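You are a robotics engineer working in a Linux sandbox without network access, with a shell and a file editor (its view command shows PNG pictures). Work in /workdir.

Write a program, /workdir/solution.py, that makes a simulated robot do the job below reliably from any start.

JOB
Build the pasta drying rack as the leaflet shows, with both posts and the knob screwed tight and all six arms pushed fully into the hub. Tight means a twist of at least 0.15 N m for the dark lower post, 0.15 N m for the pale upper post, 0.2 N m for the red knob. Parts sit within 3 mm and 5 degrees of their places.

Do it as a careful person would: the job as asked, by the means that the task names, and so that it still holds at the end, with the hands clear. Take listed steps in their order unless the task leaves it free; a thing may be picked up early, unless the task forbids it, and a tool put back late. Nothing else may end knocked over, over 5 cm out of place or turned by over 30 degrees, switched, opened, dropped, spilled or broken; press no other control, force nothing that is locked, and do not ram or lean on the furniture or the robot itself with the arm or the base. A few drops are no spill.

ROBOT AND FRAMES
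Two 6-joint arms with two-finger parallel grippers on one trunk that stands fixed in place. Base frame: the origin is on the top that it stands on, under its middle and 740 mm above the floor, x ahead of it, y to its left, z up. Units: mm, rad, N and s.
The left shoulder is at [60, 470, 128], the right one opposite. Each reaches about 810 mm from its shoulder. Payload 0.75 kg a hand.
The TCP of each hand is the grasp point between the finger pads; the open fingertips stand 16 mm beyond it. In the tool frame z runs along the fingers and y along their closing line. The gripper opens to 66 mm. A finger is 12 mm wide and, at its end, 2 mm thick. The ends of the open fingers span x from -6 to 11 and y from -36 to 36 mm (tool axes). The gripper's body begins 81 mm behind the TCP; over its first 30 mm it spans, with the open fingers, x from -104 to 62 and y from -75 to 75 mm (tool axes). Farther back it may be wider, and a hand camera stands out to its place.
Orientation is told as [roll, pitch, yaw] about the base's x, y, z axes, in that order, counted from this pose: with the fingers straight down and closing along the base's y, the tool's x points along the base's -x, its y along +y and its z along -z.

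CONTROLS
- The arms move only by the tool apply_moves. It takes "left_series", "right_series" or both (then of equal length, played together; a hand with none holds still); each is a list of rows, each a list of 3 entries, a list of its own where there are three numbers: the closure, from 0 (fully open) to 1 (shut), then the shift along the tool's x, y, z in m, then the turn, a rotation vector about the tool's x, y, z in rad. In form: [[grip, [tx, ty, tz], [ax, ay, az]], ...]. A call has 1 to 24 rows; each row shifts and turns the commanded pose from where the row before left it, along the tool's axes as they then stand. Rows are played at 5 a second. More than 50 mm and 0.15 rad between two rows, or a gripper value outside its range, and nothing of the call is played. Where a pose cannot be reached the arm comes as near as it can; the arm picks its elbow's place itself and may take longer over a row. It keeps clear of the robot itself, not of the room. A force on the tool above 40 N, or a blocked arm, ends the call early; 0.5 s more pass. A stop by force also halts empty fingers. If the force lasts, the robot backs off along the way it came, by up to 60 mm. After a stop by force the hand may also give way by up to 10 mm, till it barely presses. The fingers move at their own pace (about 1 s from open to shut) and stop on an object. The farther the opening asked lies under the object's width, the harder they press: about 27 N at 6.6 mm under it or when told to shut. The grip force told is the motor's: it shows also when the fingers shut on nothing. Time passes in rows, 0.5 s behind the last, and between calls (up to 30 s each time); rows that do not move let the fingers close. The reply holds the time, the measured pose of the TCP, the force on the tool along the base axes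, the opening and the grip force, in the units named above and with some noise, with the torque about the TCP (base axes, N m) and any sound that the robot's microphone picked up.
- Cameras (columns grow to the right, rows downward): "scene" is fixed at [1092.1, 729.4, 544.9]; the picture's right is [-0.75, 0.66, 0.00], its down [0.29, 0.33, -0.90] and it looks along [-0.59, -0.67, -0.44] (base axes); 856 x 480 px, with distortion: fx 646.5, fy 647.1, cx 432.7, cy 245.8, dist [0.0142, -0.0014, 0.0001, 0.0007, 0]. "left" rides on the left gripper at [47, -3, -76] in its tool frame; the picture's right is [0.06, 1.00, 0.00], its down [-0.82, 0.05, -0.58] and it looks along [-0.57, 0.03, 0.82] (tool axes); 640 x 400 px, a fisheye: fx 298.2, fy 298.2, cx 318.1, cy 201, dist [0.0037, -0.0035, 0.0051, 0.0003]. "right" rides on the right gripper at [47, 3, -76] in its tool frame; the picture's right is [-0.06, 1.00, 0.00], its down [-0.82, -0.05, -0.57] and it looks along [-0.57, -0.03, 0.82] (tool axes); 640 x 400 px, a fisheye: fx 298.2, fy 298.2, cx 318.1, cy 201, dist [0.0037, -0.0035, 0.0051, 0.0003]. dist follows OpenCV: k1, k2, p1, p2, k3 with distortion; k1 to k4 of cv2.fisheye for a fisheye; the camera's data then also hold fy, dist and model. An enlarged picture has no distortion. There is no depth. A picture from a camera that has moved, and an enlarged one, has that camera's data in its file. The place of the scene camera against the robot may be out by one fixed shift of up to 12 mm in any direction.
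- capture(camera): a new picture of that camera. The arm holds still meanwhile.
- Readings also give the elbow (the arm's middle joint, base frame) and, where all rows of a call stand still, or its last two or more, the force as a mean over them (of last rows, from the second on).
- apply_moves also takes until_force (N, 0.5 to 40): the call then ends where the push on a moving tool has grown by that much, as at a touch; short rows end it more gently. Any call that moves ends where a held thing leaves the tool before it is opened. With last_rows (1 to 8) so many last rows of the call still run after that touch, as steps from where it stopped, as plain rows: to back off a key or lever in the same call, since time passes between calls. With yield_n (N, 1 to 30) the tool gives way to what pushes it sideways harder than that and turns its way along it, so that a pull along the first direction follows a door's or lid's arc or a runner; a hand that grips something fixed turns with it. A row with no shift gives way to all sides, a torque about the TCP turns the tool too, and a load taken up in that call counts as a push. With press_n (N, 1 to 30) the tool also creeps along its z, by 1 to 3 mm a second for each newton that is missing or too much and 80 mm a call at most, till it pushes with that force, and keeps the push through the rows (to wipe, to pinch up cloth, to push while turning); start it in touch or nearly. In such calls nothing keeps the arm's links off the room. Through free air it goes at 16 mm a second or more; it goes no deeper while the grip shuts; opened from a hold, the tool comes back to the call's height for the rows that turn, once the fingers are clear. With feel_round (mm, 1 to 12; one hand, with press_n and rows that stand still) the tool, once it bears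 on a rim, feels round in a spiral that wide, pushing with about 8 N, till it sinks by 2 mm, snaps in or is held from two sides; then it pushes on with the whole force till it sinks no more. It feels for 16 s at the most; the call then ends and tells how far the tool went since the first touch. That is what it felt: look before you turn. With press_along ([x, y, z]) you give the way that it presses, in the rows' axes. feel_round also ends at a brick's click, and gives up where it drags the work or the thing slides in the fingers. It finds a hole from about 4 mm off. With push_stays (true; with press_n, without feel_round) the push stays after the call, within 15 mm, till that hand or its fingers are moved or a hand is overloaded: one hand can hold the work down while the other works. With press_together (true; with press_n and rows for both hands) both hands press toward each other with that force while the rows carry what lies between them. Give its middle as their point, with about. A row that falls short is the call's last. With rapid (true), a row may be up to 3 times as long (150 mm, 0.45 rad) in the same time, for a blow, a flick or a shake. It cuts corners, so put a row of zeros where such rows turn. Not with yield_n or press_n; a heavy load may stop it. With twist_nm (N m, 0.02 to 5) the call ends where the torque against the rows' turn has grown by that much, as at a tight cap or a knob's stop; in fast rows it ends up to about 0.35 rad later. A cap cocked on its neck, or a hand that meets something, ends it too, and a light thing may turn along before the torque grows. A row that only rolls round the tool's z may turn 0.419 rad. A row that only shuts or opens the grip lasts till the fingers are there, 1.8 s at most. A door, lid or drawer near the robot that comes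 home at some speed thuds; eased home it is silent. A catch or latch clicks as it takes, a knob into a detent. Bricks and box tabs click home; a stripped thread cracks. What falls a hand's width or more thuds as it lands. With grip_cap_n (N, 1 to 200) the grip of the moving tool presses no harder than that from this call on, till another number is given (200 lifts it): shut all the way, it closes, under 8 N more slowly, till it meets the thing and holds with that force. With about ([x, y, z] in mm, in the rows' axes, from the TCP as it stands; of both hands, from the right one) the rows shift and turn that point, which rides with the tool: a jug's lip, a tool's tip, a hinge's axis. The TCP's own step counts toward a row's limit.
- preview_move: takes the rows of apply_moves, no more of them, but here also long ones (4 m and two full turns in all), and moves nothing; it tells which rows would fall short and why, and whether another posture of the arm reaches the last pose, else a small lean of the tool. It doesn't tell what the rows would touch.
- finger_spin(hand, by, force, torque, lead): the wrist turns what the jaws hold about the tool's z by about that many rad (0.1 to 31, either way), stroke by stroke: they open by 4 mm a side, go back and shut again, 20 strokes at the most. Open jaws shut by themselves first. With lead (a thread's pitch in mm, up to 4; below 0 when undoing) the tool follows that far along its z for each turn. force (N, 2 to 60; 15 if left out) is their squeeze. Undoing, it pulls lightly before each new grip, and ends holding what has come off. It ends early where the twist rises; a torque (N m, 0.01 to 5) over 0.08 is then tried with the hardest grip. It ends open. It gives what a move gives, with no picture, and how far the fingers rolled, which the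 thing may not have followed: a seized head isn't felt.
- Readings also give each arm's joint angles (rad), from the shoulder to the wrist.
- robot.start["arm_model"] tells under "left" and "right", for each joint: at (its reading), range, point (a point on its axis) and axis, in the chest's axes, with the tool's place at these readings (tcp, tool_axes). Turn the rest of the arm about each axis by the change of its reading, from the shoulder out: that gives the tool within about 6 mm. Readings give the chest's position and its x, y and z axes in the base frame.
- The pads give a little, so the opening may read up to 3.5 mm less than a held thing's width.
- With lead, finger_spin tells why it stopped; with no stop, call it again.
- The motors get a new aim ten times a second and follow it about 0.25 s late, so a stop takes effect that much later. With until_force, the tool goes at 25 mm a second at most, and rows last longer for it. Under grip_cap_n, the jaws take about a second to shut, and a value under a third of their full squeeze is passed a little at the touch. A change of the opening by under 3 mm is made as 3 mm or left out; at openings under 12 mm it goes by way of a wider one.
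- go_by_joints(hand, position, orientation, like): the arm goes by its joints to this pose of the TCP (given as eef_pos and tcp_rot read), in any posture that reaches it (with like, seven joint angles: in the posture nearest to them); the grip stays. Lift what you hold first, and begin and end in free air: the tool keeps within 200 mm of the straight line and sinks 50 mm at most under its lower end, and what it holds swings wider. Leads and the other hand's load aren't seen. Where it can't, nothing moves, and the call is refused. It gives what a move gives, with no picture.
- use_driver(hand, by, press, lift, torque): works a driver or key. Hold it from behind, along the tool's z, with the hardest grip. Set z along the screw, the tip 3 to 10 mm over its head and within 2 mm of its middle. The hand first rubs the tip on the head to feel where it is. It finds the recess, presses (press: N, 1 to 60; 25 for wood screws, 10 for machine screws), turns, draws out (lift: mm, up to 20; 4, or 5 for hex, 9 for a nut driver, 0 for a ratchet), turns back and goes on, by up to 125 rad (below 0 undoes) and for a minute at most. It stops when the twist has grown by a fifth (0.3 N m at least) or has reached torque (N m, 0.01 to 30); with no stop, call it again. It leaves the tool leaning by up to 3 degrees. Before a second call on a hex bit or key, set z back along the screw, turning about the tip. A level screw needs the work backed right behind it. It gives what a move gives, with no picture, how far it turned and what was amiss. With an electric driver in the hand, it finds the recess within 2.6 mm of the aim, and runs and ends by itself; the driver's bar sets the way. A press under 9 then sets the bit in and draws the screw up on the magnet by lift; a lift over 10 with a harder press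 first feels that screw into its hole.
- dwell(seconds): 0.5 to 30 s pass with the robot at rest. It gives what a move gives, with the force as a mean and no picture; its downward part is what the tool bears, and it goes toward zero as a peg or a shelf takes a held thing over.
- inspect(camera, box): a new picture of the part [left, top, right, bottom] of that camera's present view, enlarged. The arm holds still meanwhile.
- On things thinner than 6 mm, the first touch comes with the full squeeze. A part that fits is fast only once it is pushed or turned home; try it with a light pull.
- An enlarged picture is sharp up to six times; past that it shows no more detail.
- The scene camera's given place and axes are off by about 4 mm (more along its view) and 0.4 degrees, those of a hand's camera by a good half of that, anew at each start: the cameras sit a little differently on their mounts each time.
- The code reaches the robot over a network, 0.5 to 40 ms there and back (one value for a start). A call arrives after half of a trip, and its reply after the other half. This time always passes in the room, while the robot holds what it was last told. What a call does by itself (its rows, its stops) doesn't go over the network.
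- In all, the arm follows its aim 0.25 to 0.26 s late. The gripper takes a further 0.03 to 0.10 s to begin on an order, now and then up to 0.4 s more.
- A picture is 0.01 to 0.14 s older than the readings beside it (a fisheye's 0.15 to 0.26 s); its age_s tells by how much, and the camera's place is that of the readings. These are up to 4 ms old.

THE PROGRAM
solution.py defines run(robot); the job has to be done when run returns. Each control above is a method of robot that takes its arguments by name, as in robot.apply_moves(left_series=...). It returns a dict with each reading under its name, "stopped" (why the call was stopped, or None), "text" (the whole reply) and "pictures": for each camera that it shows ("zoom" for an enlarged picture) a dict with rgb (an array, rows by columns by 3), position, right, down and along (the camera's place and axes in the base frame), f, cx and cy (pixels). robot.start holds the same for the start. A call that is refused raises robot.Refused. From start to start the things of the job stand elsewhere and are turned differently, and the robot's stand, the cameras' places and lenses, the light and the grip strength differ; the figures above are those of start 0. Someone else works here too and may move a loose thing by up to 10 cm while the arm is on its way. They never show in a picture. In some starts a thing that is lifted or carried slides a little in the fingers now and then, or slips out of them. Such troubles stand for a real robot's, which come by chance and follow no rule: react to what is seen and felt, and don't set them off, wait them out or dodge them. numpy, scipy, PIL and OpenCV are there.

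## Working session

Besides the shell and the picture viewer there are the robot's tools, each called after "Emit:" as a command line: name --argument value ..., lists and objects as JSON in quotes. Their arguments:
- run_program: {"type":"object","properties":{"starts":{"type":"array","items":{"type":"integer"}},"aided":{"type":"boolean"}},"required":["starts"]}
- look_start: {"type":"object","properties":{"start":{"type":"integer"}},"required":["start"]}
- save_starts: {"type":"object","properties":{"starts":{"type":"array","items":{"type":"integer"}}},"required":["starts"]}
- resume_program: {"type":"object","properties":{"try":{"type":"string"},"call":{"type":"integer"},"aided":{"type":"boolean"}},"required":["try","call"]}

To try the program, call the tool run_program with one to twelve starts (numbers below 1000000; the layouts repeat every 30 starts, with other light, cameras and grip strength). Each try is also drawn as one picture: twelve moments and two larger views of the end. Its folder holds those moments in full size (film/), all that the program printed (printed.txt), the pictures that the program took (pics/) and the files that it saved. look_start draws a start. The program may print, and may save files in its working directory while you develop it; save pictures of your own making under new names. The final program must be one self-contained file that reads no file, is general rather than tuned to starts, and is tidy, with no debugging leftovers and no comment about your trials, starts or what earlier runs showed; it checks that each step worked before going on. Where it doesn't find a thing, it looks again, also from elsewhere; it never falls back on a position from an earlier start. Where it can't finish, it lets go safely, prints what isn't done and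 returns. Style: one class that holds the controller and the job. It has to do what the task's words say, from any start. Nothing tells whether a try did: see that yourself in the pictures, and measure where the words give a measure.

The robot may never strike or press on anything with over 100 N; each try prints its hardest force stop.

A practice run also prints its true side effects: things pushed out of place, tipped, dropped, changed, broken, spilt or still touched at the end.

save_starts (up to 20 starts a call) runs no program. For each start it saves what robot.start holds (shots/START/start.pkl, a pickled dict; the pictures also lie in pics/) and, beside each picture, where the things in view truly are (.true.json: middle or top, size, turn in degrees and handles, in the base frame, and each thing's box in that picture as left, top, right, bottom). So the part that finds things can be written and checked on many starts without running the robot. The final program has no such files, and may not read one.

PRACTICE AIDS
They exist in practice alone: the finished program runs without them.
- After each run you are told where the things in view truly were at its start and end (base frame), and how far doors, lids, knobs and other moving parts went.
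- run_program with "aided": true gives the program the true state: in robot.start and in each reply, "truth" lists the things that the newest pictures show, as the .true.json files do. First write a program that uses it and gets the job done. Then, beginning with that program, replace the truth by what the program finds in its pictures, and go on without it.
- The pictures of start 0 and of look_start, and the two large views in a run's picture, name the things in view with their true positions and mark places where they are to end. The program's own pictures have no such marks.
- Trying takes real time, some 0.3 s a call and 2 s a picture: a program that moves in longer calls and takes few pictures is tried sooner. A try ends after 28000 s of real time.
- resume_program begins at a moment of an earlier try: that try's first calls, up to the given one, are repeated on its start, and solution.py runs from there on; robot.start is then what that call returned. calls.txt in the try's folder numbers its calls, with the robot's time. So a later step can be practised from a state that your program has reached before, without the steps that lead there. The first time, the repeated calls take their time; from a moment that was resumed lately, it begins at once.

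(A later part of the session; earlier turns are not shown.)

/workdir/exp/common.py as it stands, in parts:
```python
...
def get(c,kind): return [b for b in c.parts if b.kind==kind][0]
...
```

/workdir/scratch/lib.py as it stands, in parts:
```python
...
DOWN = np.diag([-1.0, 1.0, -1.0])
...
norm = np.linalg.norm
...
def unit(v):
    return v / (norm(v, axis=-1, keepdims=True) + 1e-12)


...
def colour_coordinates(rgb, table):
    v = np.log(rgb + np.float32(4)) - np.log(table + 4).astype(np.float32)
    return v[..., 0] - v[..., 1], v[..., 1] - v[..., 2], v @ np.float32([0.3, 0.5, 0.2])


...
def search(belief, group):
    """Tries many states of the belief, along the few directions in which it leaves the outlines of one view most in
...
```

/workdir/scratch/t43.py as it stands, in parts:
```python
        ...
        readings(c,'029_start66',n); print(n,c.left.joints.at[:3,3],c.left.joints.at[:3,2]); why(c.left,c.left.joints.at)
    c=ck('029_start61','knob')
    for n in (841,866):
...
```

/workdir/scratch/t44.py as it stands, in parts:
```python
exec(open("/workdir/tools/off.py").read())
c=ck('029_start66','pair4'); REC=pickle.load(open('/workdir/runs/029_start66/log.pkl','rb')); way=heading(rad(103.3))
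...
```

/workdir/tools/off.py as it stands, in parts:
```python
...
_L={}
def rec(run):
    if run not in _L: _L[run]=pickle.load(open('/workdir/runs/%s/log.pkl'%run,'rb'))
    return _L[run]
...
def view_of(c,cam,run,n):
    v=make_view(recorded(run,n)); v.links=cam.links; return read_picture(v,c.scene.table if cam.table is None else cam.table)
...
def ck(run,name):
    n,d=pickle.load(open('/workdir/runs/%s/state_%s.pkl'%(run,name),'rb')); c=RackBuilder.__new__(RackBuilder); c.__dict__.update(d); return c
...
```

```bash
cd /workdir; cat src/d_fit.py
```

```text
# ---------------------------------------------------------------- what is known, and how surely

def make_belief():
    """A Kalman filter over links. A link is a pose (six unknowns, along its own axes) or an arm (twelve: a lasting
    and a wandering error of each joint's reading). Cameras and parts are placed by chains of links."""
    return Record(links=[], covariance=np.zeros((0, 0)))


def link(at, belief=None, arm=None):
    item = Record(at=at.copy(), belief=belief, arm=arm, errors=np.zeros(12))
    if belief is not None:
        first, size = len(belief.covariance), 12 if arm else 6
        item.index = slice(first, first + size)
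        belief.links.append(item)
        belief.covariance = np.pad(belief.covariance, (0, size))
    return item


def chained(links):
    t = np.eye(4)
    for item in links:
        t = t @ item.at
    return t


def blur(item, shift, tilt, axes=np.eye(3), about=None):
    """Makes a link less sure by a shift (mm) and a tilt (degrees); axes and about are in the link's parent frame."""
    r = item.at[:3, :3].T @ axes
    lever = np.zeros(3) if about is None else -apply(inv(item.at), about)
    turns = r * rad(tilt)
    factor = np.block([[r * shift, np.cross(turns.T, lever).T], [np.zeros((3, 3)), turns]])
    item.belief.covariance[item.index, item.index] += factor @ factor.T


def reset(item, at):
    """Gives a link a new pose, and drops all that was known of it."""
    item.at = at.copy()
    item.belief.covariance[item.index] = 0
    item.belief.covariance[:, item.index] = 0


def place_tool(item):
    item.at = forward(item.arm, item.arm.q + item.errors[:6] + item.errors[6:])


def let_wander(item, keep):
    """Keeps only that share of what was known about an arm's wandering errors."""
    part, covariance = slice(item.index.start + 6, item.index.stop), item.belief.covariance
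    item.errors[6:] *= keep
    covariance[part] *= keep
    covariance[:, part] *= keep
    covariance[part, part] += np.diag((1 - keep ** 2) * JOINT_WANDER ** 2)
    place_tool(item)


def snapshot(belief):
    return [(item.at.copy(), item.errors.copy()) for item in belief.links], belief.covariance.copy()


def restore(belief, state, drift=None):
    """Sets the belief back to a snapshot, or to that far from it."""
    belief.covariance = state[1].copy()
    for item, (at, errors) in zip(belief.links, state[0]):
        d = np.zeros(12) if drift is None else drift[item.index]
        if item.arm:
            item.errors = errors + d
            place_tool(item)
        else:
            item.at = at @ pose(d[:3], turn(d[3:6]))


def sensitivity(belief, links, points, directions):
    """How far points that ride on a chain of links move along the directions, for each unknown."""
    rows, t = np.zeros((len(points), len(belief.covariance))), np.eye(4)
    for item in links:
        t = t @ item.at
        if item.belief is belief:
            twist = np.hstack([directions, np.cross(points - t[:3, 3], directions)])
            if item.arm:
                rows[:, item.index] = np.tile(twist @ jacobian(item.arm, item.arm.q + item.errors[:6]), 2)
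            else:
                rows[:, item.index] = (twist.reshape(-1, 2, 3) @ t[:3, :3]).reshape(-1, 6)
    return rows


def spread(belief, links, others, point, directions=np.eye(3)):
    """The largest standard deviation (mm) of a point on one chain of links against another chain."""
    points = np.tile(point, (len(directions), 1))
    rows = sensitivity(belief, links, points, directions) - sensitivity(belief, others, points, directions)
    return float(np.sqrt(max(np.linalg.eigvalsh(rows @ belief.covariance @ rows.T)[-1], 0.0)))


# ---------------------------------------------------------------- fitting outlines to pictures

def visible_outline(view, body, bodies, spacing=5.0):
    camera = chained(view.links)
    eye = camera[:3, 3]
    if unit(middle(body) - eye) @ camera[:3, 2] < 0.1:
        return None
    scale = view.focal[0] / max(norm(middle(body) - eye), 40.0)
    edge = outline(body.kind, apply(inv(body.at), eye), max(spacing / scale, bound(body.kind) / 45))
    world = apply(body.at, edge.point)
    pixel = project(view, camera, world)
    keep = in_picture(view, pixel, 4) & (unit(world - eye) @ camera[:3, 2] > 0.3)
    bodies = [] if body.kind == "finger" else bodies
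    keep[keep] = ~hidden(world[keep], eye, bodies)
    if keep.sum() < 6:
        return None
    world, pixel = world[keep], pixel[keep]
    along, out = (project(view, camera, world + 0.05 * d[keep] @ body.at[:3, :3].T) - pixel
                  for d in (edge.tangent, edge.outward))
    along = unit(along)
    normal = np.column_stack([along[:, 1], -along[:, 0]])
    normal *= np.where((normal * out).sum(1) < 0, -1, 1)[:, None]
    beside = world + unit(edge.outward[keep]) @ body.at[:3, :3].T * 1.2
    backed = hidden(eye + (beside - eye) * 3, eye, [b for b in bodies if COLOUR_OF[b.kind] == COLOUR_OF[body.kind]])
    return Record(view=view, body=body, point=edge.point[keep], pixel=pixel, along=along, normal=normal, scale=scale,
                  rim=edge.rim[keep] & ~backed, material=edge.material[keep], share=keep.mean())


def material_chance(view, materials, pixels):
    result = np.full(pixels.shape[:-1], 0.5, np.float32)
    for name in set(materials) - {"steel"}:
        result[materials == name] = sample(view.chance[name], pixels[materials == name])
    return result


def pixel_rows(belief, seen, normal):
    """The outline's pixels as the belief now has them, and how far each unknown moves them along the normals."""
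    camera = chained(seen.view.links)
    world = apply(chained(seen.body.links), seen.point)
    local = apply(inv(camera), world)
    pixel = to_pixels(seen.view, local)
    slope = np.column_stack([((to_pixels(seen.view, local + 0.01 * e) - pixel) * normal).sum(1) / 0.01
                             for e in np.eye(3)]) @ camera[:3, :3].T
    return pixel, sensitivity(belief, seen.body.links, world, slope) - sensitivity(belief, seen.view.links, world, slope)


def thinned(seen, count):
    """At most about count points of an outline's rim, with the rarer directions favoured."""
    use = np.flatnonzero(seen.rim & (seen.material != "steel"))
    if len(use) > count:
        crowd = (np.abs(seen.normal[use] @ seen.normal[use].T) > 0.9).sum(1) ** -0.5
        use = use[np.unique(np.searchsorted(np.cumsum(crowd), (np.arange(count) + 0.5) / count * crowd.sum()))]
    return Record(view=seen.view, body=seen.body, scale=seen.scale, point=seen.point[use], normal=seen.normal[use],
                  material=seen.material[use])


def search(belief, group):
    """Tries many states of the belief, along the few directions in which it leaves the outlines of one view most in
    doubt, for the one that best lays them on their colours. Returns that as rough matches, and how good it is."""
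    group = [seen for seen in (thinned(seen, max(24, 110 // len(group))) for seen in group) if len(seen.point) >= 6]
    if not group:
        return [], 0.0
    parts = [[pixel_rows(belief, seen, axis) for axis in np.eye(2)] for seen in group]
    pixel = np.vstack([across[0] for across, _ in parts])
    rows = np.vstack([np.stack([across[1], down[1]], 1) for across, down in parts]).reshape(2 * len(pixel), -1)
    sizes, modes = np.linalg.eigh(rows @ belief.covariance @ rows.T)
    modes = (modes[:, -5:] * np.sqrt(np.maximum(sizes[-5:], 0))).T.reshape(5, -1, 2)
    doubt = np.sqrt((modes ** 2).sum((0, 2)).mean())
    if doubt < 1.5:
        return [], 0.0
    normal, material = (np.concatenate([getattr(seen, name) for seen in group]) for name in ("normal", "material"))
    thickness = np.concatenate([np.full(len(seen.point), THICKNESS[seen.body.kind] * seen.scale) for seen in group])
    chance = np.random.default_rng(0)
    tried = np.zeros((1, 5))
    for width, count in ((1.4, int(np.clip(12 * doubt ** 2, 200, 2500))), (0.4, 400), (0.15, 250), (0.05, 150)):
        tried = np.vstack([tried, tried[np.arange(count) % len(tried)] + chance.normal(0, width, (count, 5))])
        at = pixel[:, None] + np.tensordot(tried, modes, 1).swapaxes(0, 1)
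        depth = (normal * np.clip(np.minimum(0.5 * width * doubt, thickness), 1.5, None)[:, None])[:, None]
        gain = material_chance(group[0].view, material, at - depth) - material_chance(group[0].view, material, at + depth)
        score = gain.mean(0) - 0.003 * (tried ** 2).sum(1)
        tried = tried[np.argsort(-score)[:max(2, int(12 * width))]]
    targets = np.split(pixel + np.tensordot(tried[0], modes, 1), np.cumsum([len(seen.point) for seen in group])[:-1])
    matches = []
    for seen, target in zip(group, targets):
        noise = np.hypot(1.5, 0.12 * doubt)
        matches += [Record(view=seen.view, body=seen.body, point=seen.point, target=target, slack=4 * doubt + 6,
                           normal=np.tile(axis, (len(target), 1)), weight=np.full(len(target), 2 / len(pixel) / noise ** 2))
                    for axis in np.eye(2)]
    return (matches if score.max() > 0.1 else []), float(score.max())


def likeness(seen, step, within, beyond, pixels):
    """How much a step in tone looks like the body's edge, given the chance of its material on either side."""
    covered, glare = (sample(image, pixels) * (seen.body.kind != "finger") for image in (seen.view.chance["black"], seen.view.glare))
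    within = np.maximum(within, 0.4 * glare * (seen.material == "pale")[:, None])
    beyond = np.where(seen.rim[:, None], 1 - 0.6 * beyond, 0.3 + 0.7 * beyond)
    return step ** 2 / (step ** 2 + 0.035 ** 2) * np.minimum(0.15 + 1.5 * within, 1) * beyond * (1 - 0.8 * covered)


def agreement(seen, axes, origins, reach):
    """For each of many poses of a body, how much of its outline lies within reach (mm) of an edge."""
    camera = chained(seen.view.links)
    span = np.maximum(reach * seen.view.focal[0] / norm(apply(seen.body.at, seen.point) - camera[:3, 3], axis=1), 1.0)
    pixels = project(seen.view, camera, np.tensordot(seen.point, axes, (1, 2)) + origins)
    inner, outer = (pixels + side * (seen.normal * span[:, None])[:, None] for side in (-1, 1))
    step = norm(sample(seen.view.tones, inner) - sample(seen.view.tones, outer), axis=2) / np.sqrt(4 * span)[:, None]
    within, beyond = (material_chance(seen.view, seen.material, at) for at in (inner, outer))
    rarity = (np.abs(seen.normal @ seen.normal.T) > 0.9).sum(1) ** -0.5
    return rarity @ likeness(seen, step, within, beyond, inner)


def find_edges(seen, span):
    """For each outline point the offset along its normal to the likeliest edge, and how sure that is."""
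    steps = np.arange(-span - 4, span + 4.01, 0.5)
    line = seen.pixel[:, None] + seen.normal[:, None] * steps[:, None]
    tones = sum(sample(seen.view.tones, line + seen.along[:, None] * k) for k in (-1.5, 0, 1.5)) / 3
    own = material_chance(seen.view, seen.material, line)
    slope = norm(tones[:, 9:-7] - tones[:, 7:-9], axis=2)
    within, beyond = ((own[:, a:a + slope.shape[1]] + own[:, b:b + slope.shape[1]]) / 2 for a, b in ((1, 4), (12, 15)))
    offsets, quality = steps[8:-8], likeness(seen, slope, within, beyond, line[:, 3:3 + slope.shape[1]])
    quality[:, 1:-1] *= (slope[:, 1:-1] >= slope[:, 2:]) & (slope[:, 1:-1] >= slope[:, :-2])
    quality[:, [0, -1]] = 0
    pick = np.clip((quality * slope ** 0.3 * np.exp(-(offsets / span) ** 2)).argmax(1), 1, len(offsets) - 2)
    rows = np.arange(len(pick))
    left, mid, right = (slope[rows, pick + k] for k in (-1, 0, 1))
    refined = np.clip(0.25 * (right - left) / np.maximum(2 * mid - left - right, 1e-6), -0.25, 0.25)
    return offsets[pick] + refined, quality[rows, pick] * np.where(seen.material == "steel", 0.5, 1.0)


def solve(belief, prior, drift, matches, rounds=3):
    """Moves the links so that outline points meet their edges (robust Gauss-Newton); returns their drift."""
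    for _ in range(rounds):
        information, pull = np.zeros_like(prior[1]), np.zeros(len(drift))
        for seen in matches:
            pixel, rows = pixel_rows(belief, seen, seen.normal)
            miss = ((seen.target - pixel) * seen.normal).sum(1)
            weight = seen.weight / (1 + (miss / seen.slack) ** 2) ** 2
            information += rows.T @ (rows * weight[:, None])
            pull += rows.T @ (weight * miss)
        posterior = np.linalg.solve(np.eye(len(drift)) + prior[1] @ information, prior[1])
        drift = posterior @ (pull + information @ drift)
        restore(belief, prior, drift)
        belief.covariance = (posterior + posterior.T) / 2
    return drift


def fit(belief, views, bodies, others=(), spans=(3.0, 1.6, 0.8, 0.4, 0.0)):
    """Updates the belief from the bodies' outlines in the views. Each body gets its support: how many of its
    outline's points were found, and how many lay open to view. The others only hide things."""
    everything = list(bodies) + [b for b in others if b not in bodies]

    def outlines():
        for body in everything:
            body.at = chained(body.links)
        found = (visible_outline(view, body, everything) for view in views for body in bodies)
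        return [seen for seen in found if seen is not None]

    prior, drift, rough = snapshot(belief), np.zeros(len(belief.covariance)), []
    for together in (True, False, False) if len(bodies) > 1 else (False, False):
        found = outlines()
        groups = [[seen for seen in found if seen.view is view] for view in views] if together else [[s] for s in found]
        fresh = [match for group in groups if group for match in search(belief, group)[0]]
        rough = [old for old in rough if not any(m.view is old.view and m.body is old.body for m in fresh)] + fresh
        if fresh:
            drift = solve(belief, prior, drift, rough)
        for item in (body.links[-1] for body in bodies if together and body.links[-1].belief is belief):
            belief.covariance[item.index, item.index] += prior[1][item.index, item.index]
    for level, span in enumerate(spans):
        matches = outlines()
        for seen in matches:
            reach = np.ceil(min(max(span * seen.scale, 1 + len(spans) - level), 16.0))
            seen.offset, seen.quality = find_edges(seen, reach)
            seen.target = seen.pixel + seen.normal * seen.offset[:, None]
            noise = np.hypot(0.3, ROUGHNESS.get(seen.body.kind, 0.1) * seen.scale) + 0.25 * (reach - 2)
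            seen.slack = max(0.8 * reach, 2.5 * noise)
            seen.weight = seen.quality * min(1.0, 30 / len(seen.pixel)) / noise ** 2
        drift = solve(belief, prior, drift, matches)
    for body in everything:
        body.at = chained(body.links)
    for body in bodies:
        body.support = np.zeros((len(views), 2))
    for seen in matches:
        pixel = project(seen.view, chained(seen.view.links), apply(seen.body.at, seen.point))
        miss = ((seen.target - pixel) * seen.normal).sum(1)
        good = (seen.quality > 0.3) & (np.abs(miss) < max(1.3, (0.3 + ROUGHNESS.get(seen.body.kind, 0.1)) * seen.scale))
        open_to_view = (sample(seen.view.chance["black"], pixel - 3 * seen.normal) < 0.5) | (seen.body.kind == "finger")
        index = [view is seen.view for view in views].index(True)
        seen.body.support[index] = good.sum(), ((open_to_view & seen.rim & (seen.material != "steel")) | good).sum()


def confirmed(body):
    """Whether at least one view of the last fit bore the body out."""
    good, shown = body.support.T
    return bool(((good >= 14) & (good > 0.6 * shown)).any())


def borne_out(body, share):
    """Whether that share of the body's outline was found in each view of the last fit that showed it fairly well."""
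    good, shown = body.support.T
    return bool((good >= share * shown)[shown >= 25].all())
```

```bash
cd /workdir; cat src/c_views.py; grep -n "finger\|FINGER" src/b_shapes.py; sed -n '/^def hidden/,/^def /p' src/b_shapes.py
```

```text
# ---------------------------------------------------------------- pictures

def make_view(picture):
    axes = np.column_stack([picture["right"], picture["down"], picture["along"]]).astype(float)
    return Record(rgb=np.asarray(picture["rgb"]), told=pose(picture["position"], Rotation.from_matrix(axes).as_matrix()),
                  focal=np.array([picture["f"], picture.get("fy", picture["f"])], float),
                  centre=np.array([picture["cx"], picture["cy"]], float), model=picture.get("model", "pinhole"),
                  dist=np.asarray(picture.get("dist", np.zeros(5)), float))


def to_pixels(view, local):
    """Pixels of points given in the camera's own frame."""
    xy, z = local[..., :2], local[..., 2:]
    k = view.dist
    if view.model == "fisheye":
        r = norm(xy, axis=-1, keepdims=True) + 1e-9
        t = np.arctan2(r, z)
        xy = xy / r * t * (1 + t ** 2 * (k[0] + t ** 2 * (k[1] + t ** 2 * (k[2] + t ** 2 * k[3]))))
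    else:
        xy = xy / np.maximum(z, 1.0)
        if view.model == "radial":
            x, y = xy[..., 0], xy[..., 1]
            r2 = np.minimum(x * x + y * y, 2.0)
            gain = 1 + r2 * (k[0] + r2 * (k[1] + r2 * k[4]))
            xy = np.stack([x * gain + 2 * k[2] * x * y + k[3] * (r2 + 2 * x * x),
                           y * gain + k[2] * (r2 + 2 * y * y) + 2 * k[3] * x * y], -1)
    return view.centre + xy * view.focal


def project(view, camera, points):
    return to_pixels(view, apply(inv(camera), points))


def in_picture(view, pixels, margin=0.0):
    size = np.array(view.rgb.shape[1::-1])
    fits = ((pixels >= margin) & (pixels <= size - 1 - margin)).all(-1)
    if view.model == "fisheye":
        fits &= norm(pixels - view.centre, axis=-1) < 1.07 * view.focal[0] - margin
    return fits


def sample(image, pixels):
    flat = pixels.reshape(-1, 2).astype(np.float32)
    grid = np.pad(flat, ((0, -len(flat) % 512 or 512), (0, 0))).reshape(-1, 512, 2)
    values = cv2.remap(image, grid, None, cv2.INTER_LINEAR, borderMode=cv2.BORDER_REPLICATE)
    return values.reshape((-1,) + image.shape[2:])[:len(flat)].reshape(pixels.shape[:-1] + image.shape[2:])


# Colours as (ln red/green, ln green/blue, ln brightness) against the table's: mean, spread, slope of first on second.
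COLOURS = [
    ("table", (0.0, 0.0, -0.05), (0.018, 0.03, 0.22), 0.3),
    ("table", (0.01, 0.02, -0.6), (0.025, 0.06, 0.35), 0.3),
    ("marble", (-0.05, -0.12, 0.1), (0.022, 0.04, 0.25), 0.3),
    ("marble", (-0.03, -0.06, -0.3), (0.022, 0.05, 0.3), 0.3),
    ("blue", (-0.25, -0.37, -0.7), (0.04, 0.07, 0.4), 0.6),
    ("pale", (0.11, 0.14, -0.1), (0.03, 0.07, 0.3), 0.45),
    ("pale", (0.17, 0.23, -0.6), (0.035, 0.1, 0.3), 0.45),
    ("dark", (0.28, 0.05, -1.2), (0.05, 0.14, 0.4), 0.4),
    ("dark", (0.11, -0.08, -0.5), (0.04, 0.05, 0.3), 0.4),
    ("red", (0.9, 0.0, -0.9), (0.18, 0.14, 0.5), 0.0),
    ("black", (-0.03, -0.03, -1.6), (0.04, 0.12, 0.5), 0.3),
]
MATERIALS = ["table", "marble", "blue", "pale", "dark", "red", "black"]


def colour_coordinates(rgb, table):
    v = np.log(rgb + np.float32(4)) - np.log(table + 4).astype(np.float32)
    return v[..., 0] - v[..., 1], v[..., 1] - v[..., 2], v @ np.float32([0.3, 0.5, 0.2])


def table_colour(view):
    """The colour of the table top in a camera's whole picture."""
    grid = np.mgrid[345:690:4, -560:560:4, 0:1].reshape(3, -1).T
    pixels = project(view, view.told, grid)
    rgb = sample(view.rgb, pixels[in_picture(view, pixels, 3)]).astype(float)
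    a, b, _ = colour_coordinates(rgb, np.ones(3))
    plain = (rgb.max(1) > 100) & (a + b > 0.1) & (a < 0.2)
    return np.median(rgb[plain], axis=0) if plain.sum() > 200 else None


def read_picture(view, table):
    """Adds to a view the chance of each material at each pixel, and the image in which edges are sought."""
    a, b, y = colour_coordinates(cv2.GaussianBlur(view.rgb.astype(np.float32), (0, 0), 0.8), table)
    plain = (np.abs(a) < 0.03) & (np.abs(b) < 0.05) & (y > -0.5)
    if plain.mean() > 0.05:
        y = y - np.percentile(y[plain], 65)
    noise = 0.012 * np.exp(-np.clip(y, -2.5, 0) * 0.8)
    chance = {name: 0 for name in MATERIALS}
    for name, mean, spread, slope in COLOURS:
        sa, sb = np.hypot(spread[0], noise), np.hypot(spread[1], noise)
        d = ((a - mean[0] - slope * (b - mean[1])) / sa) ** 2 + ((b - mean[1]) / sb) ** 2 + ((y - mean[2]) / spread[2]) ** 2
        chance[name] = chance[name] + (1 + d / 12) ** -7 / (sa * sb * spread[2])
    total = sum(chance.values()) + 0.5
    view.chance = {name: (value / total).astype(np.float32) for name, value in chance.items()}
    view.glare = (view.rgb.max(2) > 246).astype(np.float32)
    v = np.log(view.rgb.astype(np.float32) + 25)
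    view.tones = cv2.GaussianBlur(v + 1.5 * (v - v.mean(2, keepdims=True)), (0, 0), 0.6)
    return view

27:        "arm": (-70, 70, 6), "tray": (0, TRAY_RIM, 175), "finger": (0, 16, 12), "leaflet": (0, 265, 250)}
28:THICKNESS = {"foot": 15, "dark": 8, "pale": 6, "knob": 8, "hub": 8, "arm": 4, "tray": 15, "finger": 3, "leaflet": 5}
39:             "tray": "blue", "finger": "black", "leaflet": "marble"}
40:# The corners of a fingertip as its own camera sees them, with y counted from the pad.
41:FINGERTIP = np.array([(12.9, 8.9, -2.7), (9.6, 1.2, 14.25), (9.35, 0.0, 14.8), (-0.4, 0.0, 14.55), (-6.3, 1.3, -2.7)])
42:# Sections through a finger (z, x from and to, y to and from), and the planes round each stretch between two of them.
43:FINGER_SECTIONS = np.array([(-70, -30, 30, 42, 9), (-40, -29, 29, 33, 6.2), (-3, -6.5, 13, 9, 2), (15, -0.5, 9.5, 1.5, 1)])
44:FINGER_SOLIDS = [ConvexHull([(x, y, row[0]) for row in pair for x in row[1:3] for y in row[3:]]).equations
45:                 for pair in zip(FINGER_SECTIONS, FINGER_SECTIONS[1:])]
201:def finger_outline(step):
202:    for a, b, outward in zip(FINGERTIP, FINGERTIP[1:], (EX, EZ, EZ - EY, -EX - EY)):
212:    elif kind == "finger":
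213:        pieces = list(finger_outline(step))
236:        for planes in FINGER_SOLIDS if body.kind == "finger" else ():
245:        if body.kind in ("tray", "finger") or not test.any():
def hidden(points, eye, bodies):
    """Which points one of the bodies hides from eye."""
    ray, length = unit(eye - points), norm(eye - points, axis=1)
    result = np.zeros(len(points), bool)
    for body in bodies:
        if body.kind == "leaflet":
            far, near = (apply(inv(body.at), p) - LEAFLET_EDGE for p in (points, eye))
            crossing = far + (near - far) * ((far @ LEAFLET_OUT) / ((far - near) @ LEAFLET_OUT))[:, None]
            result |= ((far @ LEAFLET_OUT * np.sign(near @ LEAFLET_OUT) < -2) & (np.abs(crossing[:, 1]) < LEAFLET_HALF)
                       & (np.abs(crossing @ LEAFLET_UP - LEAFLET_LENGTH / 2) < LEAFLET_LENGTH / 2))
            continue
        for planes in FINGER_SOLIDS if body.kind == "finger" else ():
            far, near = (apply(inv(body.at), p) @ planes[:, :3].T + planes[:, 3] for p in (points, eye))
            crossing = far / (far - near + 1e-9)
            result |= np.where(far >= near, crossing, 0).max(1).clip(0) < np.where(far < near, crossing, 1).min(1).clip(None, 1)
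        centre, radius = middle(body), bound(body.kind) + 1
        nearest = ((centre - points) * ray).sum(1)
        half = np.sqrt(np.maximum(radius ** 2 - ((centre - points) ** 2).sum(1) + nearest ** 2, 0))
        start, end = np.maximum(nearest - half, 0.8), np.minimum(nearest + half, length)
        test = (end > start) & ~result
        if body.kind in ("tray", "finger") or not test.any():
            continue
        s = np.linspace(0, 1, 48) ** 1.5
        depth = start[test, None] + (end - start)[test, None] * s
        samples = apply(inv(body.at), points[test, None] + ray[test, None] * depth[..., None])
        result[test] = inside(body.kind, samples, 0.25).any(1)
    return result
```

```bash
cd /workdir; cat > scratch/t45.py <<'E'
exec(open("/workdir/tools/off.py").read())
c=ck('029_start61','pair4'); v=view_of(c,c.scene,'029_start61',1345)
im=np.hstack([v.rgb[...,::-1],np.repeat((v.chance['black']*255).astype(np.uint8)[...,None],3,2)]); print(im.shape); cv2.imwrite('/workdir/scratch/v.jpg',im)
E
python3 scratch/t45.py
```

```text
(479, 1712, 3)
```

View /workdir/scratch/v.jpg

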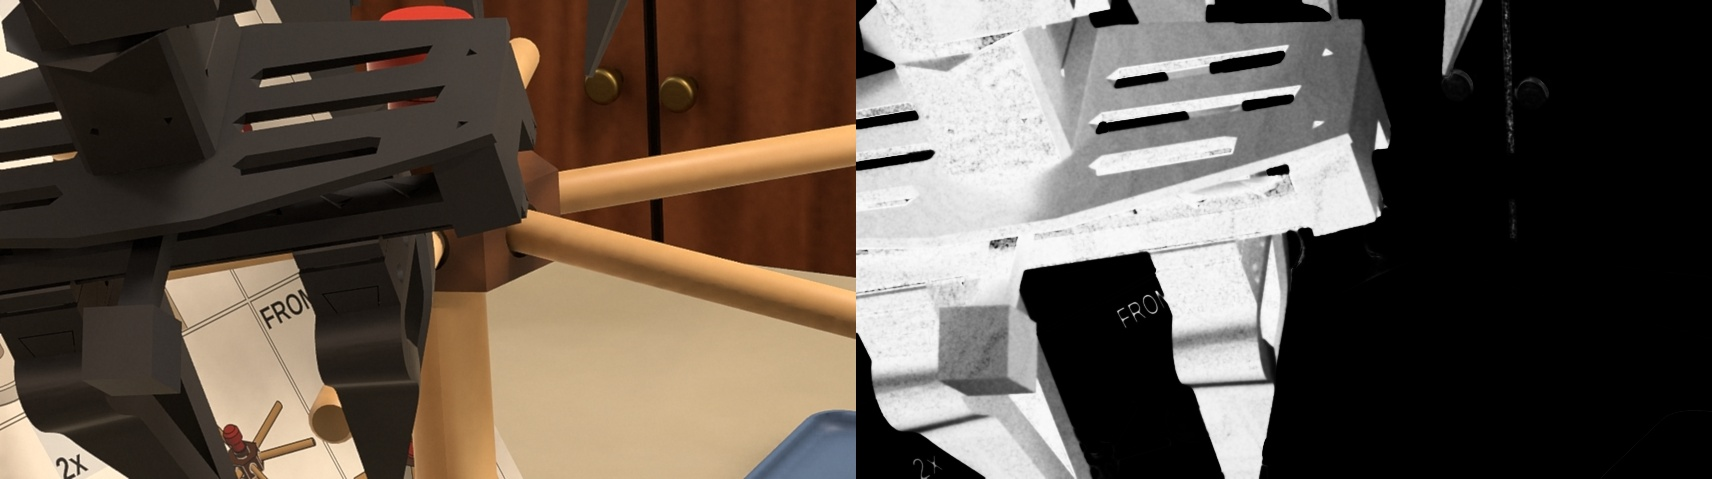

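```bash
cd /workdir; cat >> scratch/t45.py <<'E'
a,b,y=colour_coordinates(cv2.GaussianBlur(v.rgb.astype(np.float32),(0,0),2),c.scene.table)
for p in ((470,150),(400,140),(300,70),(130,350),(370,340),(380,420),(150,100),(230,440)):
    print(p,a[p[::-1]].round(3),b[p[::-1]].round(3),y[p[::-1]].round(2),{k:round(float(x[p[::-1]]),2) for k,x in v.chance.items() if x[p[::-1]]>.02})
E
python3 scratch/t45.py; grep -v "^ \|^$" runs/029_start67/log.txt | cut -c1-170 | sed -n 18,75p
```

```text
(479, 1712, 3)
(470, 150) 0.013 -0.066 -1.75 {'table': 0.04, 'black': 0.93}
(400, 140) -0.04 -0.141 -1.07 {'table': 0.2, 'marble': 0.23, 'blue': 0.02, 'dark': 0.07, 'black': 0.47}
(300, 70) 0.038 -0.025 -2.04 {'dark': 0.03, 'black': 0.91}
(130, 350) 0.011 -0.134 -1.16 {'table': 0.16, 'marble': 0.09, 'pale': 0.02, 'dark': 0.34, 'black': 0.36}
(370, 340) 0.016 -0.091 -1.33 {'table': 0.2, 'marble': 0.06, 'dark': 0.13, 'black': 0.58}
(380, 420) 0.01 -0.024 -1.71 {'table': 0.05, 'black': 0.93}
(150, 100) 0.046 0.012 -1.97 {'black': 0.95}
(230, 440) 0.61 -0.077 -1.17 {'red': 0.97}
[52]   look 0.2s foot+[[130/147]/[259/266]][38.8  9.   0.1] tool 1.8 2.4
[55]   look 0.1s foot+[[279/281]][-0.  -0.2 -0. ] tool 1.2 0.0
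[58]   look 0.1s foot+[[145/160]][-0.8  0.7 -0. ] tool 0.7 0.1
[65]   look 0.1s foot+[[63/64]][-0.2  0.5  0. ] tool 0.4 0.0
[74]   STOP stopped in row 8 (left hand): the held thing left the tool; the commanded pose is now the measured one
[79]   look 0.3s foot+[[143/165]/[265/281]][39.2 10.   0.1] tool 1.4 2.2
[82]   look 0.2s foot+[[272/276]][ 0.  0. -0.] tool 1.2 0.0
[85]   look 0.1s foot+[[167/195]][0.1 0.9 0. ] tool 0.8 0.0
[89]   look 0.1s foot+[[59/59]][-0.1  0.2  0. ] tool 0.1 0.0
[93]   STOP stopped in row 7 (left hand): the held thing left the tool; the commanded pose is now the measured one
[98]   look 0.1s foot+[[148/188]/[247/266]][35.1  3.8  0. ] tool 1.8 1.6
[101]   look 0.1s foot+[[270/272]][ 0.  -0.3 -0. ] tool 0.6 0.0
[104]   look 0.1s foot-[[15/126]][0. 0. 0.] tool 0.0 0.0
[106]   look 0.1s foot-[[7/111]/[17/132]][0. 0. 0.] tool 0.0 0.0
[109]   look 0.2s foot+[[284/297]][ 0.  -0.3 -0. ] tool 0.6 0.0
[112]   look 0.1s foot+[[150/162]][ 0.5  0.9 -0. ] tool 1.2 0.0
[121]   look 0.1s foot+[[110/110]][-0.7 -0.1 -0. ] tool 0.8 0.0
[125]   STOP stopped in row 13 (left hand): the held thing left the tool; the commanded pose is now the measured one
[130]   look 0.4s foot+[[151/170]/[226/237]][26.3 -8.6  0. ] tool 1.6 0.8
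[133]   look 0.1s foot+[[283/298]][-0.1 -0.3 -0.1] tool 0.2 0.0
[136]   look 0.1s foot+[[151/162]][0.8 0.6 0. ] tool 0.8 0.0
[141]   look 0.1s foot+[[107/107]][-0.2  0.1 -0. ] tool 0.7 0.0
[144]   STOP stopped in row 9 (left hand): the held thing left the tool; the commanded pose is now the measured one
[149]   look 0.1s foot+[[109/131]/[176/188]][31.9 -3.9 -0.1] tool 2.1 1.2
[152]   look 0.1s foot+[[253/269]][ 0. -0. -0.] tool 0.5 0.0
[155]   look 0.1s foot+[[175/205]][ 0.2  0.8 -0. ] tool 0.1 0.0
[159]   look 0.0s foot+[[64/64]][ 0.1  0.2 -0. ] tool 0.1 0.0
[162]   STOP stopped in row 7 (left hand): the held thing left the tool; the commanded pose is now the measured one
[167]   look 0.1s foot+[[155/196]/[245/264]][35.3 -0.6  0.1] tool 2.1 1.3
[170]   look 0.1s foot+[[253/268]][ 0.  -0.3 -0. ] tool 0.6 0.0
[173]   look 0.1s foot+[[137/160]][0.5 0.3 0. ] tool 0.2 0.0
[177]   look 0.0s foot+[[49/49]][0.1 0.2 0. ] tool 0.2 0.0
[181]   STOP stopped in row 8 (left hand): the held thing left the tool; the commanded pose is now the measured one
[186]   look 0.1s foot+[[115/164]/[228/249]][35.2  1.1  0. ] tool 1.8 1.3
[189]   look 0.1s foot+[[246/266]][ 0.  0. -0.] tool 0.4 0.0
[192]   look 0.1s foot+[[143/169]][ 0.4  0.2 -0. ] tool 0.3 0.0
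[199]   look 0.1s foot+[[47/47]][-0.1 -0.3 -0. ] tool 0.2 0.0
[204]   STOP stopped in row 8 (left hand): the held thing left the tool; the commanded pose is now the measured one
[209]   look 0.1s foot+[[145/202]/[231/252]][38.5  3.2 -0. ] tool 1.8 1.4
[212]   look 0.1s foot+[[248/265]][-0.1 -0.1 -0. ] tool 0.4 0.0
[215]   look 0.1s tray+[[0/0]/[108/111]/[149/155]][-1.1  1.1 -0. ] tool 0.2 0.2
[215]   look 0.1s tray+[[94/99]/[57/60]/[0/0]][-0.3  0.1  0. ] tool 0.0 0.0
[215]   look 0.1s dark+[[0/0]/[18/18]/[96/96]][-1.  -0.1  0. ] tool 0.1 0.2
[215]   look 0.1s pale+[[126/126]/[74/74]/[0/0]][-0.5  0.4  0. ] tool 0.0 0.0
[215]   look 0.1s hub+[[0/0]/[115/115]/[154/154]][-0.6  0.3  0. ] tool 0.0 0.0
[215]   look 0.1s knob+[[59/63]/[70/74]/[0/0]][-0.4  0.  -0.1] tool 0.1 0.0
[215]   look 0.1s arm+[[96/98]/[46/46]/[0/0]][-0.3  0.3  0. ] tool 0.0 0.0
[215]   look 0.1s arm+[[96/98]/[26/28]/[0/0]][-0.2  0.2 -0. ] tool 0.0 0.0
[215]   look 0.1s arm+[[96/100]/[9/9]/[0/0]][-0.1  0.1  0. ] tool 0.0 0.0
[215]   look 0.1s arm+[[0/0]/[80/81]/[96/98]][-0.1 -0.4  0. ] tool 0.0 0.0
[215]   look 0.1s arm+[[0/0]/[79/80]/[98/98]][-0.  -0.1  0.1] tool 0.0 0.0
[215]   look 0.2s arm+[[0/0]/[82/82]/[100/100]][-0. -0.  0.] tool 0.0 0.0
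[216]   look 0.1s dark+[[146/146]][ 0.3  0.3 -0. ] tool 0.0 0.1
[216] grasp dark None
[216] transfer None
[219]   look 0.1s tray+[[0/0]/[109/112]/[148/159]][ 0.3  0.4 -0. ] tool 0.0 0.0
[219]   look 0.1s tray+[[95/99]/[58/60]/[0/0]][ 0.1 -0.1  0. ] tool 0.0 0.0
[219]   look 0.1s pale+[[124/124]/[86/86]/[0/0]][-0. -0. -0.] tool 0.0 0.0
```

```bash
cd /workdir; ls -d runs/*_start7 runs/*_start37 runs/*_start67; for r in runs/02*_start37 runs/02*_start7 ; do echo $r; grep -a "grasp dark\|transfer\|DONE\|STOP" $r/log.txt | head -12 | cut -c1-200; done; cat exp/e23.py; python3 tools/replay.py 029_start67 216 best_grasp
```

```text
runs/005_start7
runs/007_start7
runs/008_start7
runs/009_start7
runs/010_start7
runs/024_start7
runs/025_start7
runs/028_start37
runs/029_start67
runs/028_start37
[40]   STOP stopped in row 14 (left hand): the held thing left the tool; the commanded pose is now the measured one
[59]   STOP stopped in row 8 (left hand): the held thing left the tool; the commanded pose is now the measured one
[84]   STOP stopped in row 9 (left hand): the held thing left the tool; the commanded pose is now the measured one
[105]   STOP stopped in row 11 (left hand): the held thing left the tool; the commanded pose is now the measured one
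[127]   STOP stopped in row 16 (left hand): the held thing left the tool; the commanded pose is now the measured one
[163] grasp dark ('right', np.float64(1.8), np.int64(29), np.float64(53.0), 35, array([37.41, -0.  , 49.15]), array([-0.58, -0.01, -0.82]))
[285] DONE dark 0.12 [([389.0, 2.0, 81.0], 107.0, 0, [24.0, 137.0])] None
[413] DONE pale 0.75 [([398.0, 1.0, 193.0], -46.0, 0, [124.0, 261.0])] None
[467] DONE hub 1.08 [([398.0, 1.0, 232.0], 40.0, 0, [214.0, 250.0])] None
[619] DONE knob 1.19 [([403.0, 2.0, 267.0], 74.0, 0, [250.0, 283.0])] None
[815] PAIR DONE 0 hub ([407.0, 1.0, 232.0], -16.0, 0) | az45 r81.3 lat0.7 z227 yaw1 t0 | az-136 r82.0 lat0.0 z228 yaw0 t4 low []
[881] transfer None
runs/024_start7
[43]   STOP stopped in row 14 (left hand): the held thing left the tool; the commanded pose is now the measured one
[63]   STOP stopped in row 8 (left hand): the held thing left the tool; the commanded pose is now the measured one
[82]   STOP stopped in row 8 (left hand): the held thing left the tool; the commanded pose is now the measured one
[98]   STOP stopped in row 11 (left hand): the held thing left the tool; the commanded pose is now the measured one
[115]   STOP stopped in row 13 (left hand): the held thing left the tool; the commanded pose is now the measured one
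runs/025_start7
[43]   STOP stopped in row 15 (left hand): the held thing left the tool; the commanded pose is now the measured one
[63]   STOP stopped in row 7 (left hand): the held thing left the tool; the commanded pose is now the measured one
[83]   STOP stopped in row 10 (left hand): the held thing left the tool; the commanded pose is now the measured one
[106]   STOP stopped in row 15 (left hand): the held thing left the tool; the commanded pose is now the measured one
[145] grasp dark ('right', np.float64(1.6), np.int64(29), np.float64(53.0), 35, array([37.41, -0.  , 49.15]), array([-0.57, -0.  , -0.82]))
[251] DONE dark 0.92 [([394.0, -58.0, 81.0], 158.0, 0, [24.0, 137.0])]
[360] DONE pale 1.29 [([396.0, -56.0, 193.0], -65.0, 0, [124.0, 261.0])]
[423] DONE hub 1.51 [([397.0, -56.0, 232.0], 28.0, 0, [214.0, 250.0])]
[571] DONE knob 1.46 [([397.0, -52.0, 267.0], -115.0, 0, [250.0, 283.0])]
def main(robot):
    global OVERLAY
    c=RackBuilder(robot); n=start_number(robot); say('start',n); OVERLAY=True
    c.build(); say('END',dow(c))
Stopped, as the left arm was stopped on its way. Not fitted: the dark post, the pale post, the hub, the knob, arms 1 and 2, arms 3 and 4, arms 5 and 6.
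The hands are not clear, as the left arm was stopped on its way.
```

```bash
cd /workdir; python3 -c "
import cv2,numpy as np,glob
f=sorted(glob.glob('runs/029_start67/film/*.png')); print(f)
cv2.imwrite('scratch/v.jpg',np.hstack([cv2.imread(f[0]),cv2.imread(f[-1])]))"
```

```text
['runs/029_start67/film/00_0s.png', 'runs/029_start67/film/01_29s.png', 'runs/029_start67/film/02_74s.png', 'runs/029_start67/film/03_98s.png', 'runs/029_start67/film/04_123s.png', 'runs/029_start67/film/05_158s.png', 'runs/029_start67/film/06_232s.png', 'runs/029_start67/film/07_298s.png', 'runs/029_start67/film/08_372s.png', 'runs/029_start67/film/09_463s.png', 'runs/029_start67/film/10_640s.png', 'runs/029_start67/film/11_649s.png']
```

View /workdir/scratch/v.jpg

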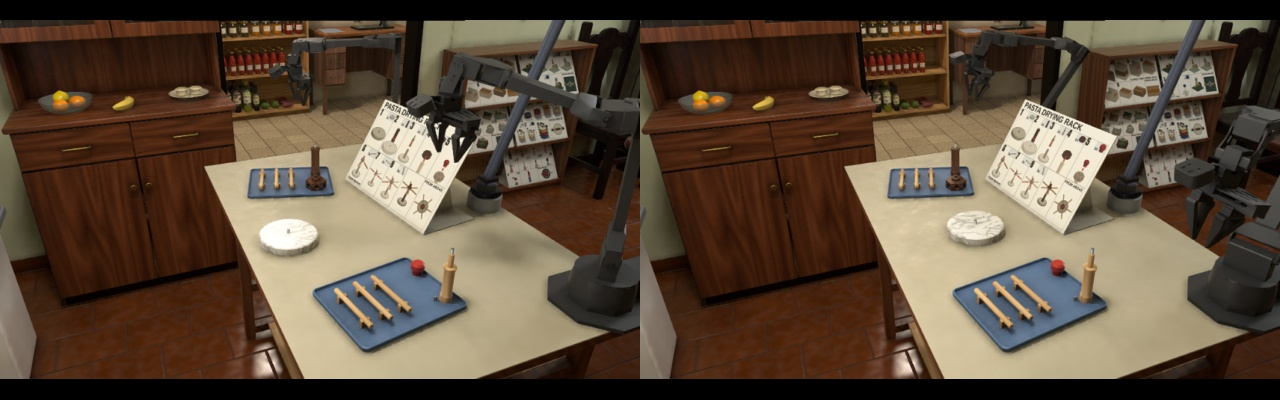

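```bash
cd /workdir; cat > scratch/t46.py <<'E'
exec(open("/workdir/tools/off.py").read())
import re
for D in sorted(glob.glob('/workdir/runs/02[589]_start*')):
    run=os.path.basename(D)
    if not os.path.exists(D+'/log.pkl'): continue
    L=open(D+'/log.txt').read(); m=re.search(r'\[(\d+)\] grasp dark',L)
    if not m: continue
    N=int(m.group(1)); R=rec(run)[:N]; offs={int(a):np.array(b.split(),float) for a,b in re.findall(r'\[(\d+)\]   look \S+ foot\+\[\[\d+/\d+\]/\[\d+/\d+\]\]\[([^\]]*)\]',L)}
    for h in ('left','right'):
        i=0
        while i<len(R):
            d=R[i]; s=d['kw'].get(h+'_series')
            if s and s[0][0]==1 and 5<d[h+'_opening']<11 and len(s)==1:
                j=i+1
                while j<len(R) and R[j]['kw'].get(h+'_series',[[0]])[0][0]==1: j+=1
                A=Rotation.from_euler('xyz',d[h+'_tcp_rot']).as_matrix()@DOWN; mv=np.array(R[j-1][h+'_eef_pos'])-d[h+'_eef_pos']
                off=next((offs[k] for k in sorted(offs) if k>j),np.zeros(3)); w=unit(mv*[1,1,0])
                print(run,h[0],'sq %.0f op %.1f'%(d[h+'_grasp_force'],d[h+'_opening']),'tilt %.0f'%np.degrees(np.arccos(-A[2,2])),'y.w %.2f'%abs(A[:,1]@w),'hand %.0f dz %.1f'%(norm(mv[:2]),mv[2]),'foot %.0f'%((mv+off)@w),'SLIP' if any(x.get('stopped') for x in R[i:j]) else '')
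                i=j
            i+=1
    _L.clear()
E
python3 scratch/t46.py | sort -k10,10n | awk '{print}' | cut -c1-100
```

```text
029_start73 r sq 30 op 7.1 tilt 29 y.w 0.24 hand 38 dz -1.4 foot 12 SLIP
029_start67 l sq 26 op 7.3 tilt 48 y.w 0.33 hand 48 dz 0.0 foot 13 SLIP
025_start13 l sq 27 op 7.2 tilt 40 y.w 0.40 hand 62 dz -0.6 foot 52 
029_start67 l sq 27 op 7.3 tilt 38 y.w 0.40 hand 57 dz -0.8 foot 19 SLIP
029_start73 r sq 30 op 7.1 tilt 29 y.w 0.43 hand 38 dz -1.8 foot 15 SLIP
029_start69 l sq 28 op 7.2 tilt 41 y.w 0.44 hand 65 dz 0.0 foot 29 SLIP
025_start13 l sq 27 op 7.2 tilt 40 y.w 0.45 hand 98 dz 5.8 foot 88 SLIP
025_start7 l sq 34 op 7.2 tilt 48 y.w 0.47 hand 49 dz -0.4 foot 14 SLIP
029_start67 l sq 26 op 7.3 tilt 48 y.w 0.48 hand 47 dz 0.7 foot 12 SLIP
028_start37 l sq 32 op 7.2 tilt 49 y.w 0.49 hand 55 dz -1.0 foot 17 SLIP
028_start37 l sq 33 op 7.2 tilt 39 y.w 0.53 hand 82 dz -0.6 foot 79 SLIP
029_start67 l sq 27 op 7.3 tilt 49 y.w 0.54 hand 56 dz -0.3 foot 16 SLIP
029_start67 l sq 27 op 7.3 tilt 62 y.w 0.56 hand 58 dz 0.9 foot 31 SLIP
029_start69 l sq 28 op 7.2 tilt 31 y.w 0.56 hand 62 dz -1.7 foot 23 SLIP
029_start67 l sq 27 op 7.3 tilt 38 y.w 0.59 hand 56 dz -1.8 foot 22 SLIP
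028_start37 l sq 33 op 7.2 tilt 48 y.w 0.60 hand 64 dz -0.1 foot 62 SLIP
025_start7 l sq 33 op 7.2 tilt 49 y.w 0.62 hand 74 dz -2.0 foot 71 SLIP
028_start46 l sq 28 op 7.3 tilt 29 y.w 0.68 hand 72 dz -1.4 foot 70 SLIP
029_start69 l sq 28 op 7.4 tilt 31 y.w 0.69 hand 76 dz -2.6 foot 37 SLIP
028_start43 l sq 33 op 7.2 tilt 40 y.w 0.70 hand 125 dz 1.4 foot 125 SLIP
029_start73 l sq 30 op 7.1 tilt 40 y.w 0.70 hand 119 dz -0.2 foot 92 SLIP
029_start64 r sq 33 op 7.0 tilt 29 y.w 0.73 hand 51 dz -1.8 foot 53 
025_start6 r sq 33 op 7.2 tilt 40 y.w 0.74 hand 96 dz -2.8 foot 90 
028_start37 l sq 33 op 7.0 tilt 29 y.w 0.80 hand 116 dz -1.3 foot 114 SLIP
025_start1 l sq 23 op 7.2 tilt 32 y.w 0.81 hand 68 dz 0.9 foot 66 SLIP
025_start12 l sq 31 op 7.2 tilt 28 y.w 0.81 hand 121 dz -2.4 foot 121 SLIP
029_start61 l sq 33 op 7.0 tilt 32 y.w 0.81 hand 80 dz -3.8 foot 79 SLIP
029_start72 l sq 32 op 7.0 tilt 28 y.w 0.81 hand 116 dz -1.2 foot 118 SLIP
028_start34 r sq 33 op 7.1 tilt 30 y.w 0.82 hand 66 dz -2.9 foot 64 
028_start36 r sq 30 op 7.2 tilt 40 y.w 0.82 hand 94 dz -1.3 foot 93 
025_start7 l sq 33 op 7.2 tilt 38 y.w 0.83 hand 106 dz 0.0 foot 103 SLIP
028_start30 l sq 34 op 7.2 tilt 31 y.w 0.84 hand 154 dz -4.0 foot 154 
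029_start67 l sq 26 op 7.3 tilt 62 y.w 0.84 hand 58 dz 0.8 foot 27 SLIP
029_start69 l sq 28 op 7.2 tilt 21 y.w 0.84 hand 65 dz -2.2 foot 62 
025_start7 l sq 33 op 7.2 tilt 63 y.w 0.85 hand 80 dz 2.5 foot 40 SLIP
028_start37 l sq 33 op 7.2 tilt 28 y.w 0.85 hand 63 dz -1.5 foot 61 
028_start37 l sq 33 op 7.2 tilt 62 y.w 0.85 hand 76 dz 2.8 foot 36 SLIP
028_start42 l sq 33 op 7.1 tilt 28 y.w 0.85 hand 113 dz -2.8 foot 112 
029_start60 l sq 27 op 7.3 tilt 32 y.w 0.85 hand 156 dz -4.3 foot 134 SLIP
029_start67 l sq 27 op 7.3 tilt 62 y.w 0.87 hand 62 dz 3.6 foot 24 SLIP
025_start7 l sq 33 op 7.2 tilt 28 y.w 0.89 hand 89 dz -3.0 foot 86 
028_start38 l sq 22 op 7.2 tilt 20 y.w 0.92 hand 94 dz -2.2 foot 95 
025_start18 l sq 27 op 7.2 tilt 21 y.w 0.93 hand 118 dz -4.3 foot 114 
028_start46 l sq 27 op 7.2 tilt 22 y.w 0.93 hand 51 dz -1.6 foot 49 
028_start49 l sq 33 op 7.1 tilt 28 y.w 0.93 hand 140 dz -1.5 foot 139 
029_start38 l sq 22 op 7.2 tilt 20 y.w 0.93 hand 98 dz -3.5 foot 96 
028_start48 l sq 28 op 7.2 tilt 21 y.w 0.94 hand 118 dz -3.0 foot 89 SLIP
029_start63 l sq 33 op 7.2 tilt 31 y.w 0.94 hand 171 dz -3.5 foot 167 
029_start78 l sq 29 op 7.2 tilt 21 y.w 0.94 hand 114 dz -3.4 foot 111 
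029_start66 r sq 33 op 7.2 tilt 30 y.w 0.96 hand 85 dz 0.0 foot 86 
025_start1 l sq 24 op 7.2 tilt 33 y.w 0.97 hand 81 dz -3.8 foot 80 
028_start41 l sq 29 op 7.2 tilt 39 y.w 0.97 hand 146 dz 0.2 foot 147 
029_start61 l sq 33 op 7.0 tilt 33 y.w 0.97 hand 72 dz -2.9 foot 71 
029_start72 l sq 33 op 7.0 tilt 18 y.w 0.99 hand 45 dz -1.5 foot 48 
```

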